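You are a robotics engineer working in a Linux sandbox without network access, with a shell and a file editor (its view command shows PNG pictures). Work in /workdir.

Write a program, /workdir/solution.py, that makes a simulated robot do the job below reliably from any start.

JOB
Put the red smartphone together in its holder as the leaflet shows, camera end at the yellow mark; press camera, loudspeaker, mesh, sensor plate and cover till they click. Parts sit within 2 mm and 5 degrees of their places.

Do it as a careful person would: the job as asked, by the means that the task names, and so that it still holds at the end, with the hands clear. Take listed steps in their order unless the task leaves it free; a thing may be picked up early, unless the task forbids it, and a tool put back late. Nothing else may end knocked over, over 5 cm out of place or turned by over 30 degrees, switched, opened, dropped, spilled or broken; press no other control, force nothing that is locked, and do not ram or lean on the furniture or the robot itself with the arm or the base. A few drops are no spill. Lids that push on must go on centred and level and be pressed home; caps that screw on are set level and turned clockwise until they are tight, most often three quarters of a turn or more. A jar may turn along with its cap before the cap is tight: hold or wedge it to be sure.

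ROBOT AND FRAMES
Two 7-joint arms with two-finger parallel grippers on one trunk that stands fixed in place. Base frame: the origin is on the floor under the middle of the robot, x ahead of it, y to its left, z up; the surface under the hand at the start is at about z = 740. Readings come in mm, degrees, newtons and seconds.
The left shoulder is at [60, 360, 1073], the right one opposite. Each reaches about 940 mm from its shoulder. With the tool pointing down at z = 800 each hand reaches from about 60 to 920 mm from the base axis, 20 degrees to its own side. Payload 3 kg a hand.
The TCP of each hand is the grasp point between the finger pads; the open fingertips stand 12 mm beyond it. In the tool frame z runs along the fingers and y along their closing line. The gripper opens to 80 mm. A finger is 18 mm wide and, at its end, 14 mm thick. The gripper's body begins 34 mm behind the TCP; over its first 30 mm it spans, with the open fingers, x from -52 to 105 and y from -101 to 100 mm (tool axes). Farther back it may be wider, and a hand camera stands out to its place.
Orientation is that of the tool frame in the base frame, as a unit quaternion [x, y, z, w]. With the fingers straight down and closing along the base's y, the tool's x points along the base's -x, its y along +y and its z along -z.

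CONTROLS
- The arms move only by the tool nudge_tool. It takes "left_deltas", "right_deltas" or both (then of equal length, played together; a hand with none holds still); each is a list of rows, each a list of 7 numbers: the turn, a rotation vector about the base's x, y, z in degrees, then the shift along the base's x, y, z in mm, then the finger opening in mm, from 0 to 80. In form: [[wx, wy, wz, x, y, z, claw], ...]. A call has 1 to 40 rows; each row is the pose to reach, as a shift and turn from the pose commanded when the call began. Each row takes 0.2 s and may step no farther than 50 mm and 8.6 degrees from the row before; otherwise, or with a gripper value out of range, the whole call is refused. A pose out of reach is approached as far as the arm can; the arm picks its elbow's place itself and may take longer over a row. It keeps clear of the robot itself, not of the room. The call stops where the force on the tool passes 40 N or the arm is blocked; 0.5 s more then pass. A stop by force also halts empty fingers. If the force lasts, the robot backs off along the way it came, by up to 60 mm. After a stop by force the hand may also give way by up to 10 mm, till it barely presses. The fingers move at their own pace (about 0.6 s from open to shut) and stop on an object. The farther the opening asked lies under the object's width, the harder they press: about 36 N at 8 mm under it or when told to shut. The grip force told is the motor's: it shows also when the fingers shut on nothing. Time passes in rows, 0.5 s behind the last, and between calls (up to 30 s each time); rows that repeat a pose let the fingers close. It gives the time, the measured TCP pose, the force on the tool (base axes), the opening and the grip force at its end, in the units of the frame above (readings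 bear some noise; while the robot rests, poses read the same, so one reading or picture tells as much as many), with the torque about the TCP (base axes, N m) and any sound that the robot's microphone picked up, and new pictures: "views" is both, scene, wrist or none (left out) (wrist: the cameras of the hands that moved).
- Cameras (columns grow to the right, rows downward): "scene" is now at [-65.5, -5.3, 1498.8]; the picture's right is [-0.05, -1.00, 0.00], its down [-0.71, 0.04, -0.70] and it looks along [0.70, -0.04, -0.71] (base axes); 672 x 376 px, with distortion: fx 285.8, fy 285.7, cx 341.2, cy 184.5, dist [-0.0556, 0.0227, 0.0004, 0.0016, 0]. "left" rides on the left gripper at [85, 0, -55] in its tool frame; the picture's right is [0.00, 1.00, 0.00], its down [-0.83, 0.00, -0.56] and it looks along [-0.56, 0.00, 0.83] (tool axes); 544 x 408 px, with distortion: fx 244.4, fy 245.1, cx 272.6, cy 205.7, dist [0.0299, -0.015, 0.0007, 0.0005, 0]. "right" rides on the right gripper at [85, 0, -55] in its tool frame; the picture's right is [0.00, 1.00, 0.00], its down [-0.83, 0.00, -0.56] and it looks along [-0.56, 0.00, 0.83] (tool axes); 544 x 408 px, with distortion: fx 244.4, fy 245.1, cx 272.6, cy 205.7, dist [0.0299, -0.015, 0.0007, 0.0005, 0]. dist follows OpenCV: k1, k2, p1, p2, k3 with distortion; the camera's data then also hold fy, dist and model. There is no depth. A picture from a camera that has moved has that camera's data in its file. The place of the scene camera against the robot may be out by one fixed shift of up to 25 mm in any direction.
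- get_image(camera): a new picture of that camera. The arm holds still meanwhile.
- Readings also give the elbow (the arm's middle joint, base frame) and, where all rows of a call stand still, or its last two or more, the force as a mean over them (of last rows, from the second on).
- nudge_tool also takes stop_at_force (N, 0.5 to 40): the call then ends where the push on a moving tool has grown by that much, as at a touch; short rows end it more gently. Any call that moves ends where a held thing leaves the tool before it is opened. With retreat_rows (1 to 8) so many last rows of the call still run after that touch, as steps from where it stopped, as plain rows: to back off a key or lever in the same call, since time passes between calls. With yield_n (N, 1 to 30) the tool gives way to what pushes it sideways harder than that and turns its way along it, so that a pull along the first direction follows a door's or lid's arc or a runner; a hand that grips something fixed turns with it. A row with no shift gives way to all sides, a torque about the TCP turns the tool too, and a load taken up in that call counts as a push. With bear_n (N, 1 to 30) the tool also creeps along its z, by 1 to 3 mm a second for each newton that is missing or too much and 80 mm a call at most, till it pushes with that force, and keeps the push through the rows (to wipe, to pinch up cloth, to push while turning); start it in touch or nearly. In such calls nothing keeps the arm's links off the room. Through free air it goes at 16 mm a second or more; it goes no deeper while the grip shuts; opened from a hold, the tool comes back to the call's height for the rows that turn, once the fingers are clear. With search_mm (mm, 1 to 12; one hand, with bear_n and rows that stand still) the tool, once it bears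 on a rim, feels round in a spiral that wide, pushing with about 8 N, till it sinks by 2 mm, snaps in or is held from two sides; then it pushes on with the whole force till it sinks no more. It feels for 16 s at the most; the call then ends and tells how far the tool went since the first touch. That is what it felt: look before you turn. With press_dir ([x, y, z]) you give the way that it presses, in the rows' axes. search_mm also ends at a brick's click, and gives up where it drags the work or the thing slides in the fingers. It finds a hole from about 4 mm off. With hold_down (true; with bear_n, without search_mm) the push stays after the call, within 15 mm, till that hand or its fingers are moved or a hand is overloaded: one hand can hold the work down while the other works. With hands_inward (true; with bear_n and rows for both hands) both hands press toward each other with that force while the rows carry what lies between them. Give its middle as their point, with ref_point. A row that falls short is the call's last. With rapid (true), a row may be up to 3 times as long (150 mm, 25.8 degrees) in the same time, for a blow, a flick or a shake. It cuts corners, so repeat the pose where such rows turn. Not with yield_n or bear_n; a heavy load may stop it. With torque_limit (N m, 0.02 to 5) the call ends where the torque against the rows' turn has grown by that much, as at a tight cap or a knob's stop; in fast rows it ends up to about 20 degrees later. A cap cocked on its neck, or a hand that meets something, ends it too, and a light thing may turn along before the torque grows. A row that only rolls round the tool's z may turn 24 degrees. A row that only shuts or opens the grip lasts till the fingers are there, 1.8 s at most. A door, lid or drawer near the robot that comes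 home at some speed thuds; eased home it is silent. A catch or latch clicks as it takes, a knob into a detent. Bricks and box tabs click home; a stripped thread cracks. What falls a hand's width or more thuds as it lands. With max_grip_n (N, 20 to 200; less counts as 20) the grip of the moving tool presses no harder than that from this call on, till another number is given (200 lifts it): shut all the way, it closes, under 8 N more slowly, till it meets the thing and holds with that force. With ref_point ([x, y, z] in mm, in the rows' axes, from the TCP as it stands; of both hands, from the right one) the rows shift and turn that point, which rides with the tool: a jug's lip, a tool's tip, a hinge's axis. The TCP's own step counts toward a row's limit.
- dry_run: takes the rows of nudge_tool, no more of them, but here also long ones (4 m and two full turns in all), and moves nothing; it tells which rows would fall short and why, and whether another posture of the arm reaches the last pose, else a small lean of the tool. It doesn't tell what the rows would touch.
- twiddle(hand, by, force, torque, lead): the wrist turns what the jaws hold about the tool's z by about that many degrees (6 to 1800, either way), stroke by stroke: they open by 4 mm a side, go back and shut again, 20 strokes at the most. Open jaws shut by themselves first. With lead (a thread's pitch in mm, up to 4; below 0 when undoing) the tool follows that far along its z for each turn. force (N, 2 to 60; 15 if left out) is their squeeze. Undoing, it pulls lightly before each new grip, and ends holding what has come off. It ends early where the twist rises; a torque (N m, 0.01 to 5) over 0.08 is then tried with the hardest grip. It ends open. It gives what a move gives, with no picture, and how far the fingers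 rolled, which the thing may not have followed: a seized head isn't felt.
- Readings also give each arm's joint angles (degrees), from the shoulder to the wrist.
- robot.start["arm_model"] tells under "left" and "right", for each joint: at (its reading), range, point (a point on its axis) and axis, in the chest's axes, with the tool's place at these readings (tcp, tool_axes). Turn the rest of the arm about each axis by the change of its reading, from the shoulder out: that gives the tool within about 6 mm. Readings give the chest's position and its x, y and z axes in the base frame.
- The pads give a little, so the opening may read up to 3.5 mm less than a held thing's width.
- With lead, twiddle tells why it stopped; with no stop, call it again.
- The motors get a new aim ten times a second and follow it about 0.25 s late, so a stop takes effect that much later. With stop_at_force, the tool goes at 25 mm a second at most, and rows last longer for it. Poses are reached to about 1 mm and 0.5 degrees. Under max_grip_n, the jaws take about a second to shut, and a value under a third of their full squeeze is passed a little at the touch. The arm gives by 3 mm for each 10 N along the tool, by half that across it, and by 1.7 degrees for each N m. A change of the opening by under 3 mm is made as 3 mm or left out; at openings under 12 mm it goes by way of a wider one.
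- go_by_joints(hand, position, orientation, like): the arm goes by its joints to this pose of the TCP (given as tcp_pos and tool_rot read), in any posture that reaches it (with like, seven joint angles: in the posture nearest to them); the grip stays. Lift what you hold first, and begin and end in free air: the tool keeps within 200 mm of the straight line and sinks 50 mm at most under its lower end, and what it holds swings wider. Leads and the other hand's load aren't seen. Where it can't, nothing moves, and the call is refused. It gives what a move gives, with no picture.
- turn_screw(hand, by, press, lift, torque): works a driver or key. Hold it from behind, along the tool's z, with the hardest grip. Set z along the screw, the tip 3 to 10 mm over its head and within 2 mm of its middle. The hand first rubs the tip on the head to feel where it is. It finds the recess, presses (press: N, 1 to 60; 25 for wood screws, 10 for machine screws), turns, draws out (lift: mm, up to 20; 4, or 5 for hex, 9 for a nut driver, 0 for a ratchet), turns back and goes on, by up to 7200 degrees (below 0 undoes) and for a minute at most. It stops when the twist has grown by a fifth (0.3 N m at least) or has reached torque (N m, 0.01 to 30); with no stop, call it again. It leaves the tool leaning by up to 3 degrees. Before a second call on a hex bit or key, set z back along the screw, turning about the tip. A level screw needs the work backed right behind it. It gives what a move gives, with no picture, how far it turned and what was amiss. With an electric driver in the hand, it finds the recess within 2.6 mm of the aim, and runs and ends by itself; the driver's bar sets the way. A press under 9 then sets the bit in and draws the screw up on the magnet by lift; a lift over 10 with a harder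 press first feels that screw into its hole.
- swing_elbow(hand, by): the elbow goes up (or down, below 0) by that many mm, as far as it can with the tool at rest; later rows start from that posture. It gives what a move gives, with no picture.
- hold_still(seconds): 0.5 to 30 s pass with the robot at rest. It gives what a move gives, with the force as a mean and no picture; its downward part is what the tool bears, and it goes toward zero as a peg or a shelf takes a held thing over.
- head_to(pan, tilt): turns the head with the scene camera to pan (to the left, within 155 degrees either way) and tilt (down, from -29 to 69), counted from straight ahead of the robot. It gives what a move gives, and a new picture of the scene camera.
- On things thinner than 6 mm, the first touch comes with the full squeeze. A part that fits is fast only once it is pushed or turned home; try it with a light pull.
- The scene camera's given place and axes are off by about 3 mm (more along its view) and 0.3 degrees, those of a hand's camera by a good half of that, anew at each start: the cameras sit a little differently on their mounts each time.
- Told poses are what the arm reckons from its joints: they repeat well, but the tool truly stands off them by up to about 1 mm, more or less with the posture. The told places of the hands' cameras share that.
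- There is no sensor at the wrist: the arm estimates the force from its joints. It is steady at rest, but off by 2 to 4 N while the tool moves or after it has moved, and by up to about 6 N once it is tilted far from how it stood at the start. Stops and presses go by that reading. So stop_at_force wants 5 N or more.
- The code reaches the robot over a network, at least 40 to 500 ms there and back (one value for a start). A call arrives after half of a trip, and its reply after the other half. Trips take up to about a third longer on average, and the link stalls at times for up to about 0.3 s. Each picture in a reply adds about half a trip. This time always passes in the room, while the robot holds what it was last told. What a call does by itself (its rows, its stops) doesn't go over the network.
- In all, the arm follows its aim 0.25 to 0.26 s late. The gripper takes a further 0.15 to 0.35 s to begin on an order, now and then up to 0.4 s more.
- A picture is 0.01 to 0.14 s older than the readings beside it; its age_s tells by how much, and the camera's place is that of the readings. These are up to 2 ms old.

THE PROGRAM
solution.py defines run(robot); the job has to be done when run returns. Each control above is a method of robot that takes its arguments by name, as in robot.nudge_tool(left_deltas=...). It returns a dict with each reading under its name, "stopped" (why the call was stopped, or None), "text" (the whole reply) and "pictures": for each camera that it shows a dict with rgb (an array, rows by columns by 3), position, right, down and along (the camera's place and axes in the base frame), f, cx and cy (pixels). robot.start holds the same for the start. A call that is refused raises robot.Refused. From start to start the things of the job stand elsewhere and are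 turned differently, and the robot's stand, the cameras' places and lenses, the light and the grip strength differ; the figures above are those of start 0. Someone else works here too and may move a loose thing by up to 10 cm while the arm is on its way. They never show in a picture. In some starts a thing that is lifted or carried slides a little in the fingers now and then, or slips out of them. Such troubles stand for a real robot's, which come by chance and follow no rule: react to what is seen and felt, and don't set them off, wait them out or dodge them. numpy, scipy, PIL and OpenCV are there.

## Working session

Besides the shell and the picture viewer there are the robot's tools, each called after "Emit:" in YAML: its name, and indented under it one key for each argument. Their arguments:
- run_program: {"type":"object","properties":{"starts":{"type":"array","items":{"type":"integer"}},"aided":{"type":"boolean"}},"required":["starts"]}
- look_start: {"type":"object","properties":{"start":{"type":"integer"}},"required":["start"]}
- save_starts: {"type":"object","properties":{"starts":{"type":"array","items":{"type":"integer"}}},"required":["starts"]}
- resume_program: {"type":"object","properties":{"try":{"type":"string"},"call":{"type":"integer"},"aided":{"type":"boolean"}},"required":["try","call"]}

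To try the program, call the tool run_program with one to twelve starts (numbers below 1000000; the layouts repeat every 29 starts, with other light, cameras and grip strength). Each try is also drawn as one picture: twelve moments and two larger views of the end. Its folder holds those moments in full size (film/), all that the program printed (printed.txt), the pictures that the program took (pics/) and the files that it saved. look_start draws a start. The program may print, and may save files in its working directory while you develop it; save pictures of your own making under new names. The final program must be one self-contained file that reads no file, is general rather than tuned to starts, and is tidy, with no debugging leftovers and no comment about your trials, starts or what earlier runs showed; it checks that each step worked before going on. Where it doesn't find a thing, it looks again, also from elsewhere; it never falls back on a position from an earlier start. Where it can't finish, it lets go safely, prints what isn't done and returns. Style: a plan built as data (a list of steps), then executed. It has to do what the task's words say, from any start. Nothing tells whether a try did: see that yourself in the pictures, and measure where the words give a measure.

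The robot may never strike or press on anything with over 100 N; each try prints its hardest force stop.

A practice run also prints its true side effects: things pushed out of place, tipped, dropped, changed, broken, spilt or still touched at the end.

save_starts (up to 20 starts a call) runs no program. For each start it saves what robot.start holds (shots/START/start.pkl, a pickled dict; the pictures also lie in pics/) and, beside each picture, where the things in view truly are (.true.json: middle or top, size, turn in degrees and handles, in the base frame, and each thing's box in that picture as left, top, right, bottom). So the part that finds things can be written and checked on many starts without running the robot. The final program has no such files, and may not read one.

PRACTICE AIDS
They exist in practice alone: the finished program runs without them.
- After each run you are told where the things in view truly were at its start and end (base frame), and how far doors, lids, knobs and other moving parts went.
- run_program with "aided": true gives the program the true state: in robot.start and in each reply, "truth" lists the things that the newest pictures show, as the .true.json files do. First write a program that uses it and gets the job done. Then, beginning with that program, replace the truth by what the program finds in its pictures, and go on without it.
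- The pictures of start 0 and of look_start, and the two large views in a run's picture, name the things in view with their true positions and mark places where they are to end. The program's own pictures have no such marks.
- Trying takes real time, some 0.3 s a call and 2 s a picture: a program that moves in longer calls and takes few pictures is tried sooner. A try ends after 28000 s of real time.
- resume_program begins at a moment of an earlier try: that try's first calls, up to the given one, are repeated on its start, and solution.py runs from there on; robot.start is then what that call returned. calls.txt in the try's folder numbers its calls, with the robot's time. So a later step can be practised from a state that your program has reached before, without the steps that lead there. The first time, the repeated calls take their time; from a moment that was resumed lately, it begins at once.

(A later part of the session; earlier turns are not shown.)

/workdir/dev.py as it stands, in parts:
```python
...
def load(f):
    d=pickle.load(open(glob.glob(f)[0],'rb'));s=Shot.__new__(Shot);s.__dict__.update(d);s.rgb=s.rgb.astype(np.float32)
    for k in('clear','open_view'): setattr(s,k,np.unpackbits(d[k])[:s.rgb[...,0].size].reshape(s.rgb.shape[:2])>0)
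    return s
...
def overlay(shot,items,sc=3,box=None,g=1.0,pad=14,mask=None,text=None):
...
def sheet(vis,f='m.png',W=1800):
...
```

```bash
cd /workdir && ls && wc -l src/* && cat src/a_head.py
```

```text
Ml.npy
Mr.npy
a1.py
base.py
dev.py
devhooks.py
geo.py
holders.pkl
m.png
m2.png
mk.sh
mont.py
old
pics
runs
shots
show.py
solution.py
src
start0
tab.py
v1.py
v2.py
x1.py
x2.py
x3.py
x4.py
x5.py
xc.py
  205 src/a_head.py
  202 src/b_vision.py
  105 src/c_arm.py
  512 total
"""Assemble the red smartphone in its holder, in the order of the leaflet.

Every thing is known as a small 3-D model. A thing is found by drawing its model
into the hand camera's picture and moving it till drawing and picture agree. Each
part is measured where it lies, again in the fingers over its place, and once more
after it has been let go.

Units are mm, degrees and newtons; poses are 4 x 4 matrices in the base frame.
A thing's own axes: y toward the phone's camera end, x to the right of that, z up
from its foot.
"""
from collections import namedtuple

import cv2
import numpy as np
from scipy.optimize import least_squares
from scipy.spatial.transform import Rotation

inv = np.linalg.inv


# ---------------------------------------------------------------- poses

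def move(shift=(0, 0, 0), turn=(0, 0, 0)):
    """The pose with this shift and this rotation vector."""
    pose = np.eye(4)
    pose[:3, :3] = Rotation.from_rotvec(np.array(turn, float), degrees=True).as_matrix()
    pose[:3, 3] = shift
    return pose


def level(place, yaw=0.0):
    return move(place, (0, 0, yaw))


def turn_of(pose):
    return Rotation.from_matrix(pose[:3, :3]).as_rotvec(degrees=True)


def gap_between(a, b):
    """Shift and turn from pose a to pose b, in the axes of a."""
    step = inv(a) @ b
    return np.r_[step[:3, 3], turn_of(step)]


def yaw_of(pose):
    return np.degrees(np.arctan2(pose[1, 0] - pose[0, 1], pose[0, 0] + pose[1, 1]))


def tilt_of(pose):
    return np.degrees(np.arccos(np.clip(pose[2, 2], -1, 1)))


def wrap(angle):
    return (angle + 180) % 360 - 180


def raised(pose, by):
    return move((0, 0, by)) @ pose


def carry(pose, points):
    return np.asarray(points, float) @ pose[:3, :3].T + pose[:3, 3]


# ---------------------------------------------------------------- models

COLOURS = {
    'black': (24, 25, 28), 'soot': (16, 17, 20), 'slate': (36, 37, 42), 'grey': (90, 88, 95),
    'silver': (135, 132, 136), 'white': (160, 157, 162), 'glass': (25, 26, 38),
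    'orange': (120, 72, 40), 'gold': (150, 115, 62), 'brass': (115, 78, 35),
    'green': (32, 70, 50), 'moss': (20, 42, 32), 'navy': (22, 32, 55), 'blue': (30, 46, 80),
    'yellow': (150, 128, 42), 'red': (100, 30, 38), 'rose': (112, 45, 58), 'flank': (50, 55, 60)}


def outline(x, y, width, length, radius, z):
    """Corners of a level rectangle with rounded corners."""
    radius = min(radius, width / 2 - 1e-3, length / 2 - 1e-3)
    arc = np.radians([0, 22.5, 45, 67.5, 90] if radius > 0 else [45])
    return [[x + sx * (width / 2 - radius) + radius * np.cos(a + k * np.pi / 2),
             y + sy * (length / 2 - radius) + radius * np.sin(a + k * np.pi / 2), z]
            for k, (sx, sy) in enumerate([(1, 1), (-1, 1), (-1, -1), (1, -1)]) for a in arc]


def block(x, y, width, length, radius, z0, z1, top, side=None):
    """A block as patches: each is a colour and the corners of a convex body."""
    foot, lid = (outline(x, y, width, length, radius, z) for z in (z0, z1))
    return [(colour, corners) for colour, corners in ((side, foot + lid), (top, lid)) if colour]


def disc(x, y, diameter, z0, z1, top, side=None):
    return block(x, y, diameter, diameter, diameter, z0, z1, top, side)


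def wall(x, y, width, length, z0, z1, peak):
    """A black wall whose top slopes up to a ridge."""
    inset = min(width, length) - 0.01
    return [('black', outline(x, y, width, length, 0, z0) + outline(x, y, width, length, 0, z1)
             + outline(x, y, width - inset, length - inset, 0, peak))]


class Model:
    """A thing's size (width, length, height) and its patches, lowest first."""

    def __init__(self, size, blocks, symmetric=False):
        self.size, self.symmetric = np.array(size, float), symmetric
        self.patches = [(colour, np.array(corners, float)) for block in blocks for colour, corners in block]


SIDES = (-1, 1)
FLOOR = 3.0                 # the pockets' floor over the frame's foot
RIDGE = 1.8                 # the pockets' walls over their floor
HOLDER_TOP = 12.0           # over the table
MAT_TOP = 3.0
PLINTH_TOP = 10.0


def pocket_wall(x, y, width, length):
    return wall(x, y, width, length, FLOOR, FLOOR + 0.6, FLOOR + RIDGE)


MODELS = {
    'holder': Model((110.8, 158.8, 0.0), [
        block(0, 0, 110.8, 158.8, 5, -HOLDER_TOP, 0, 'blue', 'flank'),
        block(0, 73.8, 30.1, 7.1, 0, 0, 0.1, 'yellow'),
        *[disc(46 * a, 68 * b, 5.9, 0, 1, 'white') for a in SIDES for b in SIDES],
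        *[wall(31.9 * a, 58.5 * b, 4.8, 17.8, 0, 4.7, 8.3) for a in SIDES for b in SIDES],
        *[wall(25.4 * a, 65.0 * b, 17.8, 4.8, 0, 4.7, 8.3) for a in SIDES for b in SIDES]]),
    'frame': Model((58.0, 124.0, FLOOR), [
        block(0, 0, 58, 124, 8.1, 0, 1.6, 'slate', 'flank'),
        block(0, 0, 54.4, 120.6, 6.2, 1.6, FLOOR, 'grey', 'slate'),
        block(-9, -9.7, 22, 40, 0, FLOOR, FLOOR, 'soot'),
        block(14, -9.7, 7, 54, 0, FLOOR, FLOOR, 'orange'),
        *[pocket_wall(0, 59.65 * a, 44, 1.1) for a in SIDES],
        *[pocket_wall(26.65 * a, 0, 1.1, 110) for a in SIDES],
        *[pocket_wall(0, y, 53.3, 2) for y in (44.5, 19.7, -39.1)],
        *[pocket_wall(25.4 * a, 32.1, 2, 24.8) for a in SIDES],
        *[pocket_wall(x, 52.1, 2, 15.1) for x in (-0.3, 13.85)],
        pocket_wall(0.3, -49.4, 2, 20.5)]),
    'camera': Model((23.8, 12.8, 4.4), [
        block(0, 0, 23.8, 12.8, 3.5, 0, 4.4, 'black', 'soot'),
        disc(5.5, 0, 6.6, 4.4, 6.6, 'silver', 'flank'), disc(-5.5, 0, 9.4, 4.4, 6.6, 'silver', 'flank'),
        disc(5.5, 0, 3.5, 6.6, 6.6, 'glass'), disc(-5.5, 0, 6.4, 6.6, 6.6, 'glass')]),
    'earpiece': Model((11.4, 12.8, 5.0), [
        block(0, 0, 11.4, 12.8, 1, 0, 5, 'silver', 'flank'),
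        block(0, 0, 2.9, 8.9, 1.2, 5, 5, 'soot')], True),
    'motor': Model((10.4, 12.8, 5.0), [
        block(0, 0, 10.4, 12.8, 3.3, 0, 5, 'gold', 'flank'),
        disc(0, 0, 7.2, 5, 5, 'brass'), disc(0, 0, 5.8, 5, 5, 'gold')], True),
    'loudspeaker': Model((24.0, 18.2, 4.0), [
        block(0, 0, 23.9, 18.1, 3.4, 0, 4, 'slate', 'black'),
        block(0, -4.15, 19, 4.4, 0, 4, 4, 'soot'),
        *[block(0, -4.15 + 3.85 * a, 17.9, 0.9, 0, 4, 4.3, None, 'black') for a in SIDES],
        *[block(10.9 * a, -4.15, 0.9, 5.4, 0, 4, 4.3, None, 'black') for a in SIDES],
        block(0, 4.47, 14.75, 6.7, 0.3, 4, 4.85, 'silver', 'flank')]),
    'mesh': Model((20.0, 5.8, 3.0), [
        block(0, 0, 20, 5.8, 1.35, 0, 3, 'black', 'soot'),
        *[block(2.38 * k, 0, 1.4, 2.6, 0, 3, 3, 'grey') for k in range(-3, 4)]], True),
    'port board': Model((24.6, 18.2, 4.0), [
        block(0, 0, 24.6, 18.2, 3.2, 0, 1.1, 'moss', 'moss'),
        block(0, 5.43, 22.2, 7.25, 0, 1.1, 3.8, 'green', 'moss'),
        block(-6.36, -5.2, 6.1, 7.3, 0.8, 1.1, 3.9, 'black', 'soot'),
        block(4, -5.2, 9.05, 7.4, 1.2, 1.1, 4.1, 'silver', 'flank'),
        block(3, 5.4, 10.1, 3.2, 0.4, 3.8, 4.3, 'gold')]),
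    'main board': Model((48.0, 22.0, 3.5), [
        block(0, 0, 48, 22, 0.8, 0, 1, 'navy', 'navy'),
        block(4.37, 3, 9, 9, 0, 1, 1.5, 'soot', 'soot'),
        block(18.35, 0, 11.15, 19.3, 0.5, 1, 3.5, 'orange', 'slate'),
        block(-13.9, 0, 20.25, 19.3, 0.5, 1, 3.5, 'silver', 'flank')]),
    'sensor plate': Model((51.4, 22.0, 2.2), [
        *[block(25.2 * a, 0, 1, 20.2, 0, -2, 0, None, 'black') for a in SIDES],
        block(0, 0, 51.4, 22, 1.4, 0, 2.2, 'slate', 'black'),
        block(-19.14, 0, 3.57, 16.2, 0, 2.2, 2.2, 'orange'), block(-12, 0, 13, 3.57, 0, 2.2, 2.2, 'orange'),
        block(0, 0, 12.2, 14.2, 5.05, 2.2, 2.65, 'white')]),
    'battery': Model((51.4, 56.0, 5.6), [
        block(0, 0, 51.4, 56, 1.4, 0, 5.6, 'white', 'silver'),
        block(0, 24.9, 51.4, 6.2, 0, 5.6, 5.6, 'orange')]),
    'cover': Model((58.0, 124.0, 9.8), [
        block(0, 0, 58, 124, 8.1, 0, 9.8, 'red', 'flank'),
        disc(-19, 52.3, 9, 9.8, 9.8, 'black'), disc(-8, 52.3, 6.2, 9.8, 9.8, 'black'),
        block(0, 31.7, 10.8, 14, 4.6, 9.8, 9.8, 'rose')]),
}

TIP = 12.0                  # fingertips beyond the TCP
FINGER_WIDTH = 18.0
FINGER_THICK = 14.0
DOWN = move(turn=(0, 180, 0))   # fingers straight down, hand camera on the robot's side
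TIPS = move((0, 0, TIP)) @ DOWN  # tool to the point between the fingertips; its z runs back up the fingers


def finger_model(gap):
    """The black pads and the metal behind them, from the point between the fingertips."""
    def patch(colour, side, xs, profile):
        return colour, [[x, side * (gap / 2 + y), z] for x in xs for y, z in profile]

    near, far, low, high = -9.1, 9.95, 2.95, 16.75
    fingers = []
    for a in SIDES:
        pad = patch('black', a, (near, far), [(0.7, low), (9.3, low), (9.3, high), (0.7, high)])
        dome = patch('black', a, (near + 3.6, far - 3.6), [(0, 0.65), (0, 19.05)])
        fingers.append([patch('silver', a, [near], [(7, low), (14, low), (14.15, high), (7, high)]),
                        patch('white', a, (near, far), [(7.3, high), (18.3, high + 9)]),
                        ('black', pad[1] + dome[1]),
                        patch('slate', a, (near, far), [(0.7, high), (9.3, high)])])
    return Model((FINGER_WIDTH, gap + 2 * FINGER_THICK, high), fingers)
```

```bash
cd /workdir && cat src/b_vision.py src/c_arm.py
```

```text
# ---------------------------------------------------------------- pictures

def told_camera(picture):
    axes = np.stack([picture['right'], picture['down'], picture['along']], axis=1)
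    return move(picture['position'], Rotation.from_matrix(axes).as_rotvec(degrees=True))


class Shot:
    """A picture without distortion and its camera's pose; for a hand's camera also the fingers' pose and gap."""

    def __init__(self, picture, camera, tips=None, gap=80.0):
        self.lens = np.array([[picture['f'], 0, picture['cx']],
                              [0, picture.get('fy', picture['f']), picture['cy']], [0, 0, 1]])
        height, width = picture['rgb'].shape[:2]
        maps = cv2.initUndistortRectifyMap(self.lens, np.array(picture.get('dist', np.zeros(5)), float),
                                           None, self.lens, (width, height), cv2.CV_32FC1)
        self.rgb = cv2.remap(picture['rgb'].astype(np.float32), *maps, cv2.INTER_CUBIC,
                             borderMode=cv2.BORDER_REPLICATE)
        self.camera, self.tips, self.gap = camera, tips, gap
        inside = (maps[0] > 2) & (maps[0] < width - 3) & (maps[1] > 2) & (maps[1] < height - 3)
        self.open_view = self.clear = inside    # all but the hand, with and without the fingertips
        if tips is None:
            return
        hand = np.zeros(inside.shape, np.uint8)
        hand[int(self.pixels(carry(tips, [40, 0, 45]))[1]) - 3:] = 1
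        for a in SIDES:
            link = [[x, a * (gap / 2 + y), z] for x in (-11, 11) for y, z in ((9, 19), (16, 15), (16, 46), (45, 40))]
            fill_hull(hand, self.pixels(carry(tips, link)))
        self.open_view = inside & (hand == 0)
        for _, points in faces(self, finger_model(gap), tips):
            fill_hull(hand, points)
        self.clear = inside & (grown(hand, 2) == 0)

    def matrix(self, pose):
        return self.lens @ (inv(self.camera) @ pose)[:3]

    def pixels(self, points):
        image = carry(inv(self.camera), points) @ self.lens.T
        return image[..., :2] / np.maximum(image[..., 2:], 1e-3)

    def from_above(self, centre, span, scale):
        """The level plane through centre, seen from above: picture, what of it is seen, pixel to base xy."""
        size = int(span * scale)
        to_base = np.array([[1 / scale, 0, centre[0] - span / 2], [0, -1 / scale, centre[1] + span / 2], [0, 0, 1]])
        plane = self.matrix(move((0, 0, centre[2])))[:, [0, 1, 3]] @ to_base
        flags = cv2.INTER_LINEAR | cv2.WARP_INVERSE_MAP
        seen = cv2.warpPerspective(self.clear.astype(np.float32), plane, (size, size), flags=flags) > 0.99
        columns, rows = np.meshgrid(np.arange(size), np.arange(size))
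        seen &= plane[2, 0] * columns + plane[2, 1] * rows + plane[2, 2] > 0
        return cv2.warpPerspective(self.rgb, plane, (size, size), flags=flags), seen, to_base


def fill_hull(mask, points):
    hull = cv2.convexHull(np.clip(points, -3000, 3000).astype(np.float32))
    cv2.fillConvexPoly(mask, np.round(hull).astype(np.int32), 1)


def grown(mask, by):
    return cv2.dilate(mask, cv2.getStructuringElement(cv2.MORPH_ELLIPSE, (2 * by + 1, 2 * by + 1)))


def project_faces(matrix, model):
    """The model's patches in pixels, in drawing order."""
    images = [(colour, corners @ matrix[:, :3].T + matrix[:, 3]) for colour, corners in model.patches]
    return [(colour, (image[:, :2] / np.maximum(image[:, 2:], 1e-3)).astype(np.float32)) for colour, image in images]


def faces(shot, model, pose):
    return project_faces(shot.matrix(pose), model)


def draw(patches, box, sharpness=1.25):
    """Each colour's share of each pixel in the box, and the share that no patch covers."""
    left, top, width, height = box
    shares, rest = {}, np.ones((height, width), np.float32)
    for colour, points in reversed(patches):
        share = shares.setdefault(colour, np.zeros_like(rest))
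        x0, y0 = np.maximum(np.floor(points.min(axis=0)) - 3, (left, top)).astype(int)
        x1, y1 = np.minimum(np.ceil(points.max(axis=0)) + 4, (left + width, top + height)).astype(int)
        if x0 >= x1 or y0 >= y1:
            continue
        hull = cv2.convexHull(points)[:, 0]
        edges = np.roll(hull, -1, axis=0) - hull
        lengths = np.hypot(*edges.T)
        real = lengths > 0.01
        if real.sum() < 3:
            continue
        normals = np.stack([-edges[real, 1], edges[real, 0]], axis=1) / lengths[real, None]
        by_row = normals[:, 1:] * np.arange(y0, y1, dtype=np.float32) - (normals * hull[real]).sum(1, keepdims=True)
        by_column = normals[:, :1] * np.arange(x0, x1, dtype=np.float32)
        depth = (by_row[:, :, None] + by_column[:, None, :]).min(axis=0)
        window = np.s_[y0 - top:y1 - top, x0 - left:x1 - left]
        cover = (0.5 + 0.5 * np.tanh(depth * np.float32(sharpness))) * rest[window]
        share[window] += cover
        rest[window] -= cover
    return shares, rest


class Comparison:
    """One picture against the drawing of a thing in front of its scenery."""

    def __init__(self, shot, model, pose, behind, before, held, blur):
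        self.shot, self.model, self.blur = shot, model, blur
        region = np.zeros(shot.clear.shape, np.uint8)
        for _, points in faces(shot, model, pose):
            fill_hull(region, points)
        hidden = np.zeros_like(region)
        for other, its_pose in before:
            for _, points in faces(shot, other, its_pose):
                fill_hull(hidden, points)
        region = grown(region, int(4 + 2 * blur)) & (shot.open_view if held else shot.clear) & (1 - grown(hidden, 2))
        self.pixels = int(region.sum())
        if self.pixels < 80:
            return
        self.box = left, top, width, height = cv2.boundingRect(region)
        self.mask = region[top:top + height, left:left + width].astype(np.float32)
        self.used = self.mask > 0
        self.norms = [self.smooth(self.mask, s) + 1e-6 for s in (blur, 3 + 2 * blur)]
        self.seen = self.edges(shot.rgb[top:top + height, left:left + width])
        backdrop, bare = draw([], self.box)
        layers = []
        for other, its_pose in reversed(behind):
            backdrop, rest = draw(faces(shot, other, its_pose), self.box)
            layers += [share * bare for share in backdrop.values() if (share * bare).sum() > 2]
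            bare = bare * rest
        self.backdrop = np.stack(layers + [bare], axis=2)

    @staticmethod
    def smooth(image, sigma):
        return cv2.GaussianBlur(image, (0, 0), sigma).reshape(image.shape) if sigma else image

    def edges(self, image):
        """Band-pass within the mask, so that soft shadows count for little."""
        image = image * self.mask[..., None]
        fine = self.smooth(image, self.blur) / self.norms[0][..., None]
        return (fine - 0.9 * self.smooth(image, 3 + 2 * self.blur) / self.norms[1][..., None])[self.used].astype(float)

    def layers(self, pose):
        shares, rest = draw(faces(self.shot, self.model, pose), self.box)
        return list(shares), np.concatenate([np.stack(list(shares.values()), axis=2),
                                             self.backdrop * rest[..., None]], axis=2)

    def linearise(self, pose, axes):
        """Normal equations for a small move along the axes, and how much of the picture the thing explains."""
        names, layers = self.layers(pose)
        basis, own = self.edges(layers), len(names)
        usual = np.array([COLOURS[name] for name in names], float)
        rest = np.linalg.pinv(basis[:, own:], 1e-4)
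        drawn = basis[:, :own] @ usual
        drawn -= basis[:, own:] @ (rest @ drawn)
        gain = np.clip((drawn * self.seen).sum() / ((drawn ** 2).sum() + 1e-6), 0.4, 3.0)
        misfit = ((self.seen - basis[:, own:] @ (rest @ self.seen) - gain * drawn) ** 2).sum()
        scenery = self.edges(self.backdrop)
        without = ((self.seen - scenery @ (np.linalg.pinv(scenery, 1e-4) @ self.seen)) ** 2).sum()
        pull = np.r_[np.full(own, 0.3 + self.blur), np.full(basis.shape[1] - own, 0.01)]
        wanted = np.vstack([gain * usual, np.full((basis.shape[1] - own, 3), 60.0)])
        weight = np.ones(len(basis))
        for _ in range(3):
            solve = inv(basis.T @ (basis * weight[:, None]) + np.diag(pull))
            colours = solve @ (basis.T @ (self.seen * weight[:, None]) + pull[:, None] * wanted)
            error = self.seen - basis @ colours
            squares = (error ** 2).mean(axis=1)
            weight = 1 / (1 + squares / ((9 * gain) ** 2 + 4 * self.blur * squares.mean()))
        slopes = []
        for axis in axes:
            step = np.eye(6)[axis] * 0.05
            change = (self.layers(pose @ move(step[:3], step[3:]))[1] - layers) @ colours.astype(np.float32)
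            slope = self.edges(change) / 0.05
            slopes.append((slope - basis @ (solve @ (basis.T @ (slope * weight[:, None])))).ravel())
        slopes = np.array(slopes).reshape(len(axes), error.size)
        weighted = slopes * np.repeat(weight, 3) / (20 * gain) ** 2
        return weighted @ slopes.T, weighted @ error.ravel(), misfit, without


Fit = namedtuple('Fit', 'pose score')
ROUGH = (5.0, 4.0, 3.0, 2.0, 1.4, 0.8, 0, 0)
FINE = (2.0, 1.2, 0.6, 0, 0)


def fit(shots, model, guess, spread, behind=(), before=(), held=False, blurs=FINE):
    """The pose near the guess at which the model looks most like the pictures.

    spread tells how far the guess may be off along and about the thing's own axes (0 holds an axis).
    The score is the part of the contrast in the thing's region that the thing explains.
    """
    spread = np.array(spread, float)
    axes = np.flatnonzero(spread)
    pose, score = guess, 0.0
    for blur in blurs:
        views = [Comparison(shot, model, pose, behind, before, held, blur) for shot in shots]
        terms = [view.linearise(pose, axes) for view in views if view.pixels >= 80]
        if not terms:
            return Fit(guess, 0.0)
        stiffness, force, misfit, without = (sum(term) for term in zip(*terms))
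        step = np.zeros(6)
        step[axes] = np.linalg.solve(stiffness + np.diag(spread[axes] ** -2),
                                     force - gap_between(guess, pose)[axes] / spread[axes] ** 2)
        step /= max(1.0, np.abs(step[:3]).max() / (1 + blur), np.abs(step[3:]).max() / 5)
        pose, score = pose @ move(step[:3], step[3:]), 1 - misfit / without
    return Fit(pose, score)



# ---------------------------------------------------------------- arms

ROW_SHIFT, ROW_TURN = 45.0, 8.0     # the longest step of one row
CREEP = 1.1                         # the arm takes no new aim for a step under 1 mm
WRIST_BACK, WRIST_SIDE, STRETCH = 219.0, 88.0, 712.0    # wrist from the fingertips; its reach from the shoulder
YAW_RANGE = {'left': (-200, 110), 'right': (-110, 200)}  # from the direction in which the arm points


def swing_and_yaw(tips):
    """The fingers' lean from upright, as a rotation vector, and their yaw."""
    axis = np.cross([0, 0, 1], tips[:3, 2])
    swing = axis / (np.linalg.norm(axis) + 1e-12) * tilt_of(tips)
    return swing, yaw_of(move(turn=-swing) @ tips)


class Arm:
    """One arm, steered by the pose of the point between its fingertips."""

    def __init__(self, robot, side):
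        self.robot, self.side = robot, side
        start = robot.start
        self.shoulder = (np.array(start['chest position'])
                         + np.array(start['arm_model'][side]['point'][1]) @ np.array(start['chest axes']))
        self.note(start)
        self.opening = 80.0
        self.mount = inv(self.tips) @ told_camera(start['pictures'][side])

    def note(self, reply):
        def reading(name):
            return np.array(reply[f'{self.side}_{name}'], float)

        tool = move(reading('tcp_pos'), Rotation.from_quat(reading('tool_rot')).as_rotvec(degrees=True))
        self.reply, self.tips = reply, tool @ TIPS
        self.gap, self.force = float(reading('grip_width')), reading('ft_force')

    def wrist_yaw(self, tips):
        """The yaw of this pose as the wrist would count it, and how far that is inside the wrist's range."""
        toward = tips[:2, 3] + WRIST_BACK * tips[:2, 2] - self.shoulder[:2]
        low, high = np.degrees(np.arctan2(toward[1], toward[0])) + np.array(YAW_RANGE[self.side])
        middle = (low + high) / 2
        offset = wrap(swing_and_yaw(tips)[1] - middle)
        return middle + offset, high - middle - abs(offset)

    def reaches(self, tips):
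        shoulder = carry(inv(tips), self.shoulder)
        stretch = np.hypot(shoulder[2] - WRIST_BACK, np.hypot(*shoulder[:2]) - WRIST_SIDE)
        return stretch <= STRETCH and self.wrist_yaw(tips)[1] >= 0

    def line(self, start, end, step=ROW_SHIFT):
        """Poses from start to end, the wrist turning the way that it can."""
        a, b = (np.r_[pose[:3, 3], swing_and_yaw(pose)[0], self.wrist_yaw(pose)[0]] for pose in (start, end))
        turn = np.linalg.norm(b[3:6] - a[3:6]) + abs(b[6] - a[6])
        count = int(np.ceil(max(np.linalg.norm(b[:3] - a[:3]) / step, turn / ROW_TURN, 1)))
        return [move(p[:3], p[3:6]) @ level((0, 0, 0), p[6]) for p in np.linspace(a, b, count + 1)[1:]]

    def play(self, poses, opening=None, **options):
        """Run through the poses; ends early where the robot stops the call."""
        self.opening = self.opening if opening is None else float(np.clip(opening, 0, 80))
        while poses:
            now = self.tips @ inv(TIPS)
            rows = []
            for pose in poses[:40]:
                tool = pose @ inv(TIPS)
                rows.append([*turn_of(tool @ inv(now)), *(tool[:3, 3] - now[:3, 3]), self.opening])
                if np.linalg.norm(rows[-1][:3]) > 150:
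                    break
            poses = poses[len(rows):]
            self.note(self.robot.nudge_tool(**{f'{self.side}_deltas': np.round(rows, 3).tolist()},
                                            **{k: v for k, v in options.items() if k != 'views' or not poses}))
            if self.reply['stopped']:
                break
        return self.reply

    def go(self, *stations, opening=None, step=ROW_SHIFT, rest=1, **options):
        poses = [self.tips]
        for station in stations:
            poses += self.line(poses[-1], station, step)
        return self.play(poses[1:] + poses[-1:] * rest, opening, **options)

    def shot(self):
        pictures = self.reply.get('pictures') or {}
        if self.side not in pictures:
            pictures = self.robot.get_image(camera=self.side)['pictures']
        return Shot(pictures[self.side], self.tips @ self.mount, self.tips, self.gap)

    def calibrate(self, pictures):
        """Shift the camera on its mount till the open fingers appear where they are."""
        for blurs in (ROUGH, FINE):
            shots = [Shot(picture, self.mount, np.eye(4), gap) for picture, gap in pictures]
            seen = fit(shots, finger_model(pictures[0][1]), np.eye(4), [20, 20, 20, 0, 0, 0], held=True, blurs=blurs)
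            self.mount = inv(seen.pose) @ self.mount
        return seen.score

    def creep(self, target, push=3.0):
        """Go down to the target in steps just over the arm's dead band; ends where the hand meets something."""
        free = None
        while (height := self.tips[2, 3] - target[2, 3]) > 0.5:
            left = max(height - CREEP, 0) if height > 1.8 * CREEP else min(height - CREEP, 0)
            self.play([raised(target, left)])
            free = self.force[2] if free is None else min(free, self.force[2])
            if self.force[2] - free > push or self.reply['stopped']:
                return False
        return True
```

```bash
cd /workdir && cat mk.sh devhooks.py dev.py xc.py x3.py x5.py v2.py tab.py
```

```text
#!/bin/bash
# mk.sh experiment.py  -> development build
cat src/[a-e]_*.py devhooks.py "$@" > solution.py


# ---- development helpers
import pickle, time
np.set_printoptions(precision=2, suppress=True, linewidth=200)
def desc(T): return np.r_[T[:3,3],Rotation.from_matrix(T[:3,:3]).as_euler('xyz',degrees=True)].round(2)
def extra(o): return ' | '.join(l for l in o['text'].split('\n') if l and not l.startswith(('left_','right_','chest','head','time','truth')))[:300]
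class Logged:
    def __init__(s, robot):
        s.r=robot; s.start=robot.start; s.Refused=robot.Refused; s.n=0; s.log=open('log.txt','w'); s.t0=time.time(); s.truth={}; s.see(robot.start)
    def see(s,o):
        for t in o.get('truth',[]) or []: s.truth[t['name']]=t
    def __getattr__(s,name):
        def call(**kw):
            t=time.time(); o=getattr(s.r,name)(**kw); s.n+=1; s.see(o)
            side='left' if 'left_deltas' in kw or kw.get('hand')=='left' else 'right'
            rows=kw.get(side+'_deltas')
            k={a:b for a,b in kw.items() if not a.endswith('deltas')}
            print(f"#{s.n} {name} {side} t={o.get('time_s')} real={time.time()-s.t0:.0f}/{time.time()-t:.1f}", (len(rows),np.array(rows[-1])) if rows else '', k, 'at',o.get(side+'_tcp_pos'),'F',o.get(side+'_ft_force'),'w',o.get(side+'_grip_width'),o.get(side+'_finger_force'),extra(o) if name!='get_image' else '',file=s.log,flush=True)
            return o
        return call
SHOTS=[0]
def keep(shot,name):
    SHOTS[0]+=1
    d=dict(shot.__dict__);d['rgb']=np.clip(shot.rgb,0,255).round().astype(np.uint8);d['clear']=np.packbits(shot.clear);d['open_view']=np.packbits(shot.open_view)
    pickle.dump(d,open(f's{SHOTS[0]:03d}_{name.replace(" ","_")}.pkl','wb'));return shot
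import pickle,sys,os
os.environ.setdefault('OMP_NUM_THREADS','1');os.environ.setdefault('OPENBLAS_NUM_THREADS','1')
import glob
for f in sorted(glob.glob('/workdir/src/[a-e]_*.py')): exec(compile(open(f).read(),f,'exec'))
np.set_printoptions(precision=2,suppress=True,linewidth=200)
def load(f):
    d=pickle.load(open(glob.glob(f)[0],'rb'));s=Shot.__new__(Shot);s.__dict__.update(d);s.rgb=s.rgb.astype(np.float32)
    for k in('clear','open_view'): setattr(s,k,np.unpackbits(d[k])[:s.rgb[...,0].size].reshape(s.rgb.shape[:2])>0)
    return s
def desc(T): return np.r_[T[:3,3],Rotation.from_matrix(T[:3,:3]).as_euler('xyz',degrees=True)].round(2)
def overlay(shot,items,sc=3,box=None,g=1.0,pad=14,mask=None,text=None):
    P=[p for m,T in items for p in faces(shot,m,T)]
    if box is None:
        A=np.vstack([p for _,p in faces(shot,*items[-1])]);lo=np.maximum(A.min(0)-pad,0).astype(int);hi=np.minimum(A.max(0)+pad,shot.rgb.shape[1::-1]).astype(int);box=(*lo,*hi)
    x0,y0,x1,y1=box
    src=shot.rgb*g
    if mask is not None: src=src*(0.5+0.5*mask[...,None])
    im=cv2.resize((255*np.clip(src[y0:y1,x0:x1]/255,0,1)**.7).astype(np.uint8),None,fx=sc,fy=sc,interpolation=cv2.INTER_CUBIC)
    for _,p in P:
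        h=cv2.convexHull(p)[:,0];cv2.polylines(im,[np.clip(((h-[x0,y0]+.5)*sc-.5)*16,-1e6,1e6).astype(np.int32)],True,(0,255,0),1,cv2.LINE_AA,4)
    if shot.tips is not None: im=im[::-1,::-1].copy()
    if text: cv2.putText(im,text,(3,14),0,.5,(255,255,0),1,cv2.LINE_AA)
    return im
def sheet(vis,f='m.png',W=1800):
    rows=[];cur=[]
    for v in vis:
        v=v[:,:W]
        if sum(c.shape[1]+2 for c in cur)+v.shape[1]>W: rows.append(cur);cur=[]
        cur.append(v)
    rows.append(cur);out=[]
    W=max(sum(c.shape[1]+2 for c in r) for r in rows)
    for r in rows:
        h=max(c.shape[0] for c in r);im=np.zeros((h+2,W,3),np.uint8);x=0
        for c in r: im[:c.shape[0],x:x+c.shape[1]]=c;x+=c.shape[1]+2
        out.append(im)
    cv2.imwrite(f,np.vstack(out)[...,::-1])
Step=namedtuple('Step','part seat across offset height hinge press')
PLAN=[Step('frame',(0,0,0),True,0,-0.7,0,False),
 Step('camera',(-13.7,52.3,FLOOR),False,6.7,1.8,7,True),
 Step('earpiece',(6.8,52.3,FLOOR),False,0,1.8,7,False),
 Step('motor',(20.5,52.3,FLOOR),False,1.8,2.8,7,False),
 Step('loudspeaker',(13.7,-49.6,FLOOR),False,-6.7,1.6,0,True),
 Step('mesh',(13.7,-53.75,FLOOR+4),False,-3,1.2,0,True),
 Step('port board',(-13.4,-49.6,FLOOR),False,6,1.6,0,False),
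 Step('main board',(0,32.1,FLOOR),True,0,1.4,0,False),
 Step('sensor plate',(0,32.1,FLOOR+3.5),True,0,-1,0,True),
 Step('battery',(0,-9.7,FLOOR),True,0,2,0,False),
 Step('cover',(0,0,1.6),True,0,2,0,True)]
TN={'frame':'compact phone frame','camera':'twin camera','earpiece':'earpiece','motor':'vibration motor','loudspeaker':'loudspeaker','mesh':'slotted speaker mesh','port board':'charging port board','main board':'small main board','sensor plate':'fingerprint sensor plate','battery':'compact battery','cover':'compact back cover'}
def tr(robot,n):
    t=robot.truth[TN[n]];return t['centre'],t['yaw'],t['tilt'],t['foot_top_z']
def guess(robot,n):
    c,yaw,_,ft=tr(robot,n);return level((c[0],c[1],ft[0]+(2 if n=='sensor plate' else 0)),yaw)
def look(arm,name,*st,**kw):
    arm.go(*st,views='wrist',**kw);return keep(arm.shot(),name)
def over(arm,T,z):
    for d in (55,45,35,25,15,0):
        P=T@move((d,0,0));P[2,3]=z
        if arm.reaches(P): return P
    return P
Step=namedtuple('Step','part seat across offset height hinge press')
PLAN=[Step('frame',(0,0,0),True,0,-0.7,0,False),
 Step('camera',(-13.7,52.3,FLOOR),False,6.7,1.8,7,True),
 Step('earpiece',(6.8,52.3,FLOOR),False,0,1.8,7,False),
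 Step('motor',(20.5,52.3,FLOOR),False,1.8,2.8,7,False),
 Step('loudspeaker',(13.7,-49.6,FLOOR),False,-6.7,1.6,0,True),
 Step('mesh',(13.7,-53.75,FLOOR+4),False,-3,1.2,0,True),
 Step('port board',(-13.4,-49.6,FLOOR),False,6,1.6,0,False),
 Step('main board',(0,32.1,FLOOR),True,0,1.4,0,False),
 Step('sensor plate',(0,32.1,FLOOR+3.5),True,0,-1,0,True),
 Step('battery',(0,-9.7,FLOOR),True,0,2,0,False),
 Step('cover',(0,0,1.6),True,0,2,0,True)]
TN={'frame':'compact phone frame','camera':'twin camera','earpiece':'earpiece','motor':'vibration motor','loudspeaker':'loudspeaker','mesh':'slotted speaker mesh','port board':'charging port board','main board':'small main board','sensor plate':'fingerprint sensor plate','battery':'compact battery','cover':'compact back cover'}
def tr(robot,n):
    t=robot.truth[TN[n]];return t['centre'],t['yaw'],t['tilt'],t['foot_top_z']
def guess(robot,n):
    c,yaw,_,ft=tr(robot,n);return level((c[0],c[1],ft[0]+(2 if n=='sensor plate' else 0)),yaw)
def look(arm,name,*st,**kw):
    arm.go(*st,views='wrist',**kw);return keep(arm.shot(),name)
def over(arm,T,z):
    for d in (55,45,35,25,15,0):
        P=T@move((d,0,0));P[2,3]=z
        if arm.reaches(P): return P
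    return P
def do(robot,arm,step,W):
    m=MODELS[step.part];n=step.part
    yaw=90 if step.across else (180 if arm.side=='right' else 0)
    G=level((0,step.offset,step.height) if step.across else (step.offset,0,step.height),yaw)
    w=m.size[0 if step.across else 1]
    P=guess(robot,n);arm.go(raised(arm.tips,max(0,790-arm.tips[2,3])),raised(P@G,40),opening=min(80,w+16))
    A=look(arm,n+'_A',over(arm,P@G,773));F=fit([A],m,P,[3,3,.5,0,0,8],blurs=ROUGH);P=F.pose
    B=look(arm,n+'_B',raised(P@G,12));F=fit([A,B],m,P,[2,2,2,0,0,3]);P=F.pose;print('\n',n,'lies',desc(P),round(F.score,2))
    arm.go(raised(P@G,4));ok=arm.creep(P@G);print(' at grip',ok,gap_between(P@G,arm.tips))
    T0=arm.tips
    arm.go(arm.tips,opening=0,rest=6,max_grip_n=20,views='wrist');C=keep(arm.shot(),n+'_C');print(' gap',arm.gap,arm.reply[arm.side+'_finger_force'],arm.force)
    held=inv(T0)@P;sp=[.3,1.5,.15,2,.5,.5] if step.across else [1.5,.3,.15,.5,2,.5]
    F=fit([C],m,arm.tips@held,sp,held=True);print(' C',gap_between(inv(G),inv(arm.tips)@F.pose),round(F.score,2));held=inv(arm.tips)@F.pose
    base,bm=(W['holder'],MODELS['holder']) if n=='frame' else (W['frame'],MODELS['frame'])
    hinge=move((0,-m.size[1]/2,0))@move(turn=(step.hinge,0,0))@move((0,m.size[1]/2,0))
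    def target(base): return base@move(step.seat)@hinge@inv(held)
    arm.go(raised(arm.tips,5),step=2.5,rest=0)
    up=arm.tips.copy();up[2,3]=778
    D=look(arm,n+'_D',up,over(arm,target(base),778))
    F=fit([D],m,arm.tips@held,sp,held=True);print(' D',gap_between(inv(G),inv(arm.tips)@F.pose),round(F.score,2),arm.gap)
    def phone(shots):
        before=[(MODELS[k],v) for k,v in W.items() if k not in('holder','frame')]+[(m,s.tips@held) for s in shots]
        F=fit(shots,bm,base,[2,2,2,.5,.5,2],behind=[] if n=='frame' else [(MODELS['holder'],W['holder'])],before=before);print(' base',desc(F.pose),round(F.score,2));return F.pose
    base=phone([D]);h=11 if n in('frame','cover') else 7
    E=look(arm,n+'_E',raised(target(base),h+8),raised(target(base),h));phone([E]);base=phone([D,E])
    scen=[(MODELS[k],v) for k,v in W.items()]
    F=fit([E],m,arm.tips@held,sp,held=True,behind=scen);held=inv(arm.tips)@F.pose;print(' E',gap_between(inv(G),held),round(F.score,2),arm.gap)
    if n!='frame':
        for k in W:
            if k not in('holder','frame'): W[k]=base@inv(W['frame'])@W[k]
    W['holder' if n=='frame' else 'frame']=base
    T=raised(target(base),1.0 if n=='frame' else .5);ok=arm.creep(T);print(' placed',ok,gap_between(base@move(step.seat)@hinge,arm.tips@held),arm.force,extra(arm.reply)[60:])
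    arm.go(arm.tips,opening=w+4,rest=5,views='wrist');keep(arm.shot(),n+'_R');print(' ',extra(arm.reply)[60:])
    def check(tag,T):
        S=[look(arm,n+tag+'1',raised(T,12),opening=arm.opening),look(arm,n+tag+'2',over(arm,T,776),opening=80)]
        F=fit(S,m,base@move(step.seat),[2,2,2,10,10,5],behind=[(MODELS[k],v) for k,v in W.items() if k!=n]);print(' sits',gap_between(base@move(step.seat),F.pose),round(F.score,2),tr(robot,n));W[n]=F.pose
    check('_F',T)
    if step.press:
        Q=base@move(step.seat)@level((0,0,m.size[2]),90)
        if n=='camera': Q=Q@move(turn=(0,-10,0))@move((8.3,0,0))
        arm.go(raised(Q,15),raised(Q,6),opening=0,rest=3)
        for k in range(22):
            arm.play([move((0,0,-1.2))@arm.tips]*2);print('  ',round(arm.tips[2,3]-Q[2,3],1),arm.force[2],extra(arm.reply)[66:],end=';')
            if arm.force[2]>27 or arm.reply['stopped']:break
        print();arm.go(raised(Q,20));check('_G',T)
def run(robot):
    robot=Logged(robot)
    L,R=Arm(robot,'left'),Arm(robot,'right')
    W={'holder':level((747.5,-30.4,752),-90)}
    L.go(level((700,100,850)),views='wrist');print('cal',L.calibrate([(L.reply['pictures']['left'],L.gap)]),desc(L.mount))
    do(robot,L,PLAN[0],W);L.go(raised(L.tips,60),level((600,330,950)))
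    R.go(level((700,-100,850)),views='wrist');print('cal',R.calibrate([(R.reply['pictures']['right'],R.gap)]),desc(R.mount))
    for s in PLAN[1:-1]: do(robot,R,s,W)
    R.go(raised(R.tips,60),level((600,-330,950)))
    do(robot,L,PLAN[-1],W);L.go(raised(L.tips,60),level((600,330,950)))
def run(robot):
    robot=Logged(robot)
    L,R=Arm(robot,'left'),Arm(robot,'right')
    R.go(level((560,-380,950)))
    for arm,y in ((L,120),(R,-160)):
        raw=[]
        for x in (540,660,790):
            arm.go(level((x,y,885)),views='wrist');raw.append((arm.reply['pictures'][arm.side],arm.gap,arm.tips))
        arm.calibrate([r[:2] for r in raw])
        for p,g,t in raw: keep(Shot(p,t@arm.mount,t,g),'survey')
        arm.go(level((560,np.sign(y)*380,950)))
    pickle.dump(robot.truth,open('truth.pkl','wb'))
from dev import *
V=[]
for r in sys.argv[1:]:
    for f in sorted(glob.glob(f'runs/{r}*/s*survey.pkl')): V.append(overlay(load(f),[],1,(0,0,544,408)))
sheet(V,W=1640)
import json,pickle,glob
names={}
for s in range(29):
    T={}
    mats=[]
    for c in ['scene','left','right']:
        for t in json.load(open(f'shots/{s}/pics/000_{c}.true.json'))['things']:
            if t['name']=='parts mat':
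                k=(tuple(t['centre']),tuple(t['size']),t['yaw'])
                if k not in mats: mats.append(k)
            else: T[t['name']]=t
    d=pickle.load(open(f'shots/{s}/start.pkl','rb'))
    print('==',s,d['left_tcp_pos'],d['right_tcp_pos'],d['chest position'],d['head pan, tilt'])
    for n,t in sorted(T.items()):
        if n in('keypad','front cover','new small screen') and s>3: continue
        print('   ',n,t['centre'],t['size'],t['yaw'],t['tilt'],t['foot_top_z'],{k:v for k,v in t.items() if k not in('name','centre','size','yaw','tilt','foot_top_z','box')} or '')
    print('   mats',mats)
```

```bash
cd /workdir && python3 v2.py 011_start1 011_start28 && ls runs && python3 - <<'E'
import cv2
print(cv2.imread('m.png').shape)
E
```

```text
002_start1
004_start0
005_start0
006_start0
007_start0
008_start0
009_start0
010_start0
011_start1
011_start13
011_start17
011_start2
011_start22
011_start28
011_start3
011_start8
(3280, 1638, 3)
```

View /workdir/start0/pics/000_scene.png

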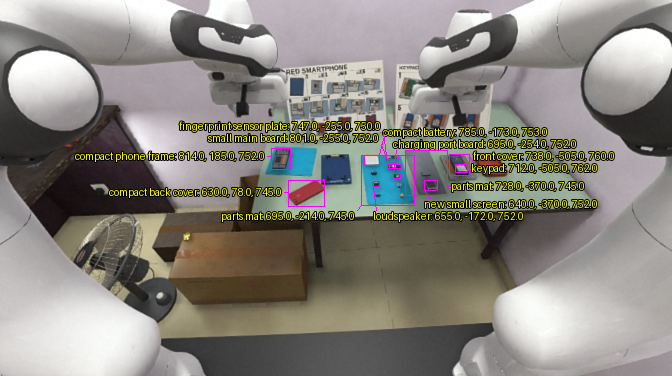

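```bash
cd /workdir && python3 v2.py 011_start2/ 2>/dev/null; python3 - <<'E'
from dev import *
V=[]
for r in ['011_start2','011_start28']:
    for f in sorted(glob.glob(f'runs/{r}/s*survey.pkl')): V.append(overlay(load(f),[],1,(0,0,544,408)))
sheet(V,W=1640)
E
```

```text
(no output)
```

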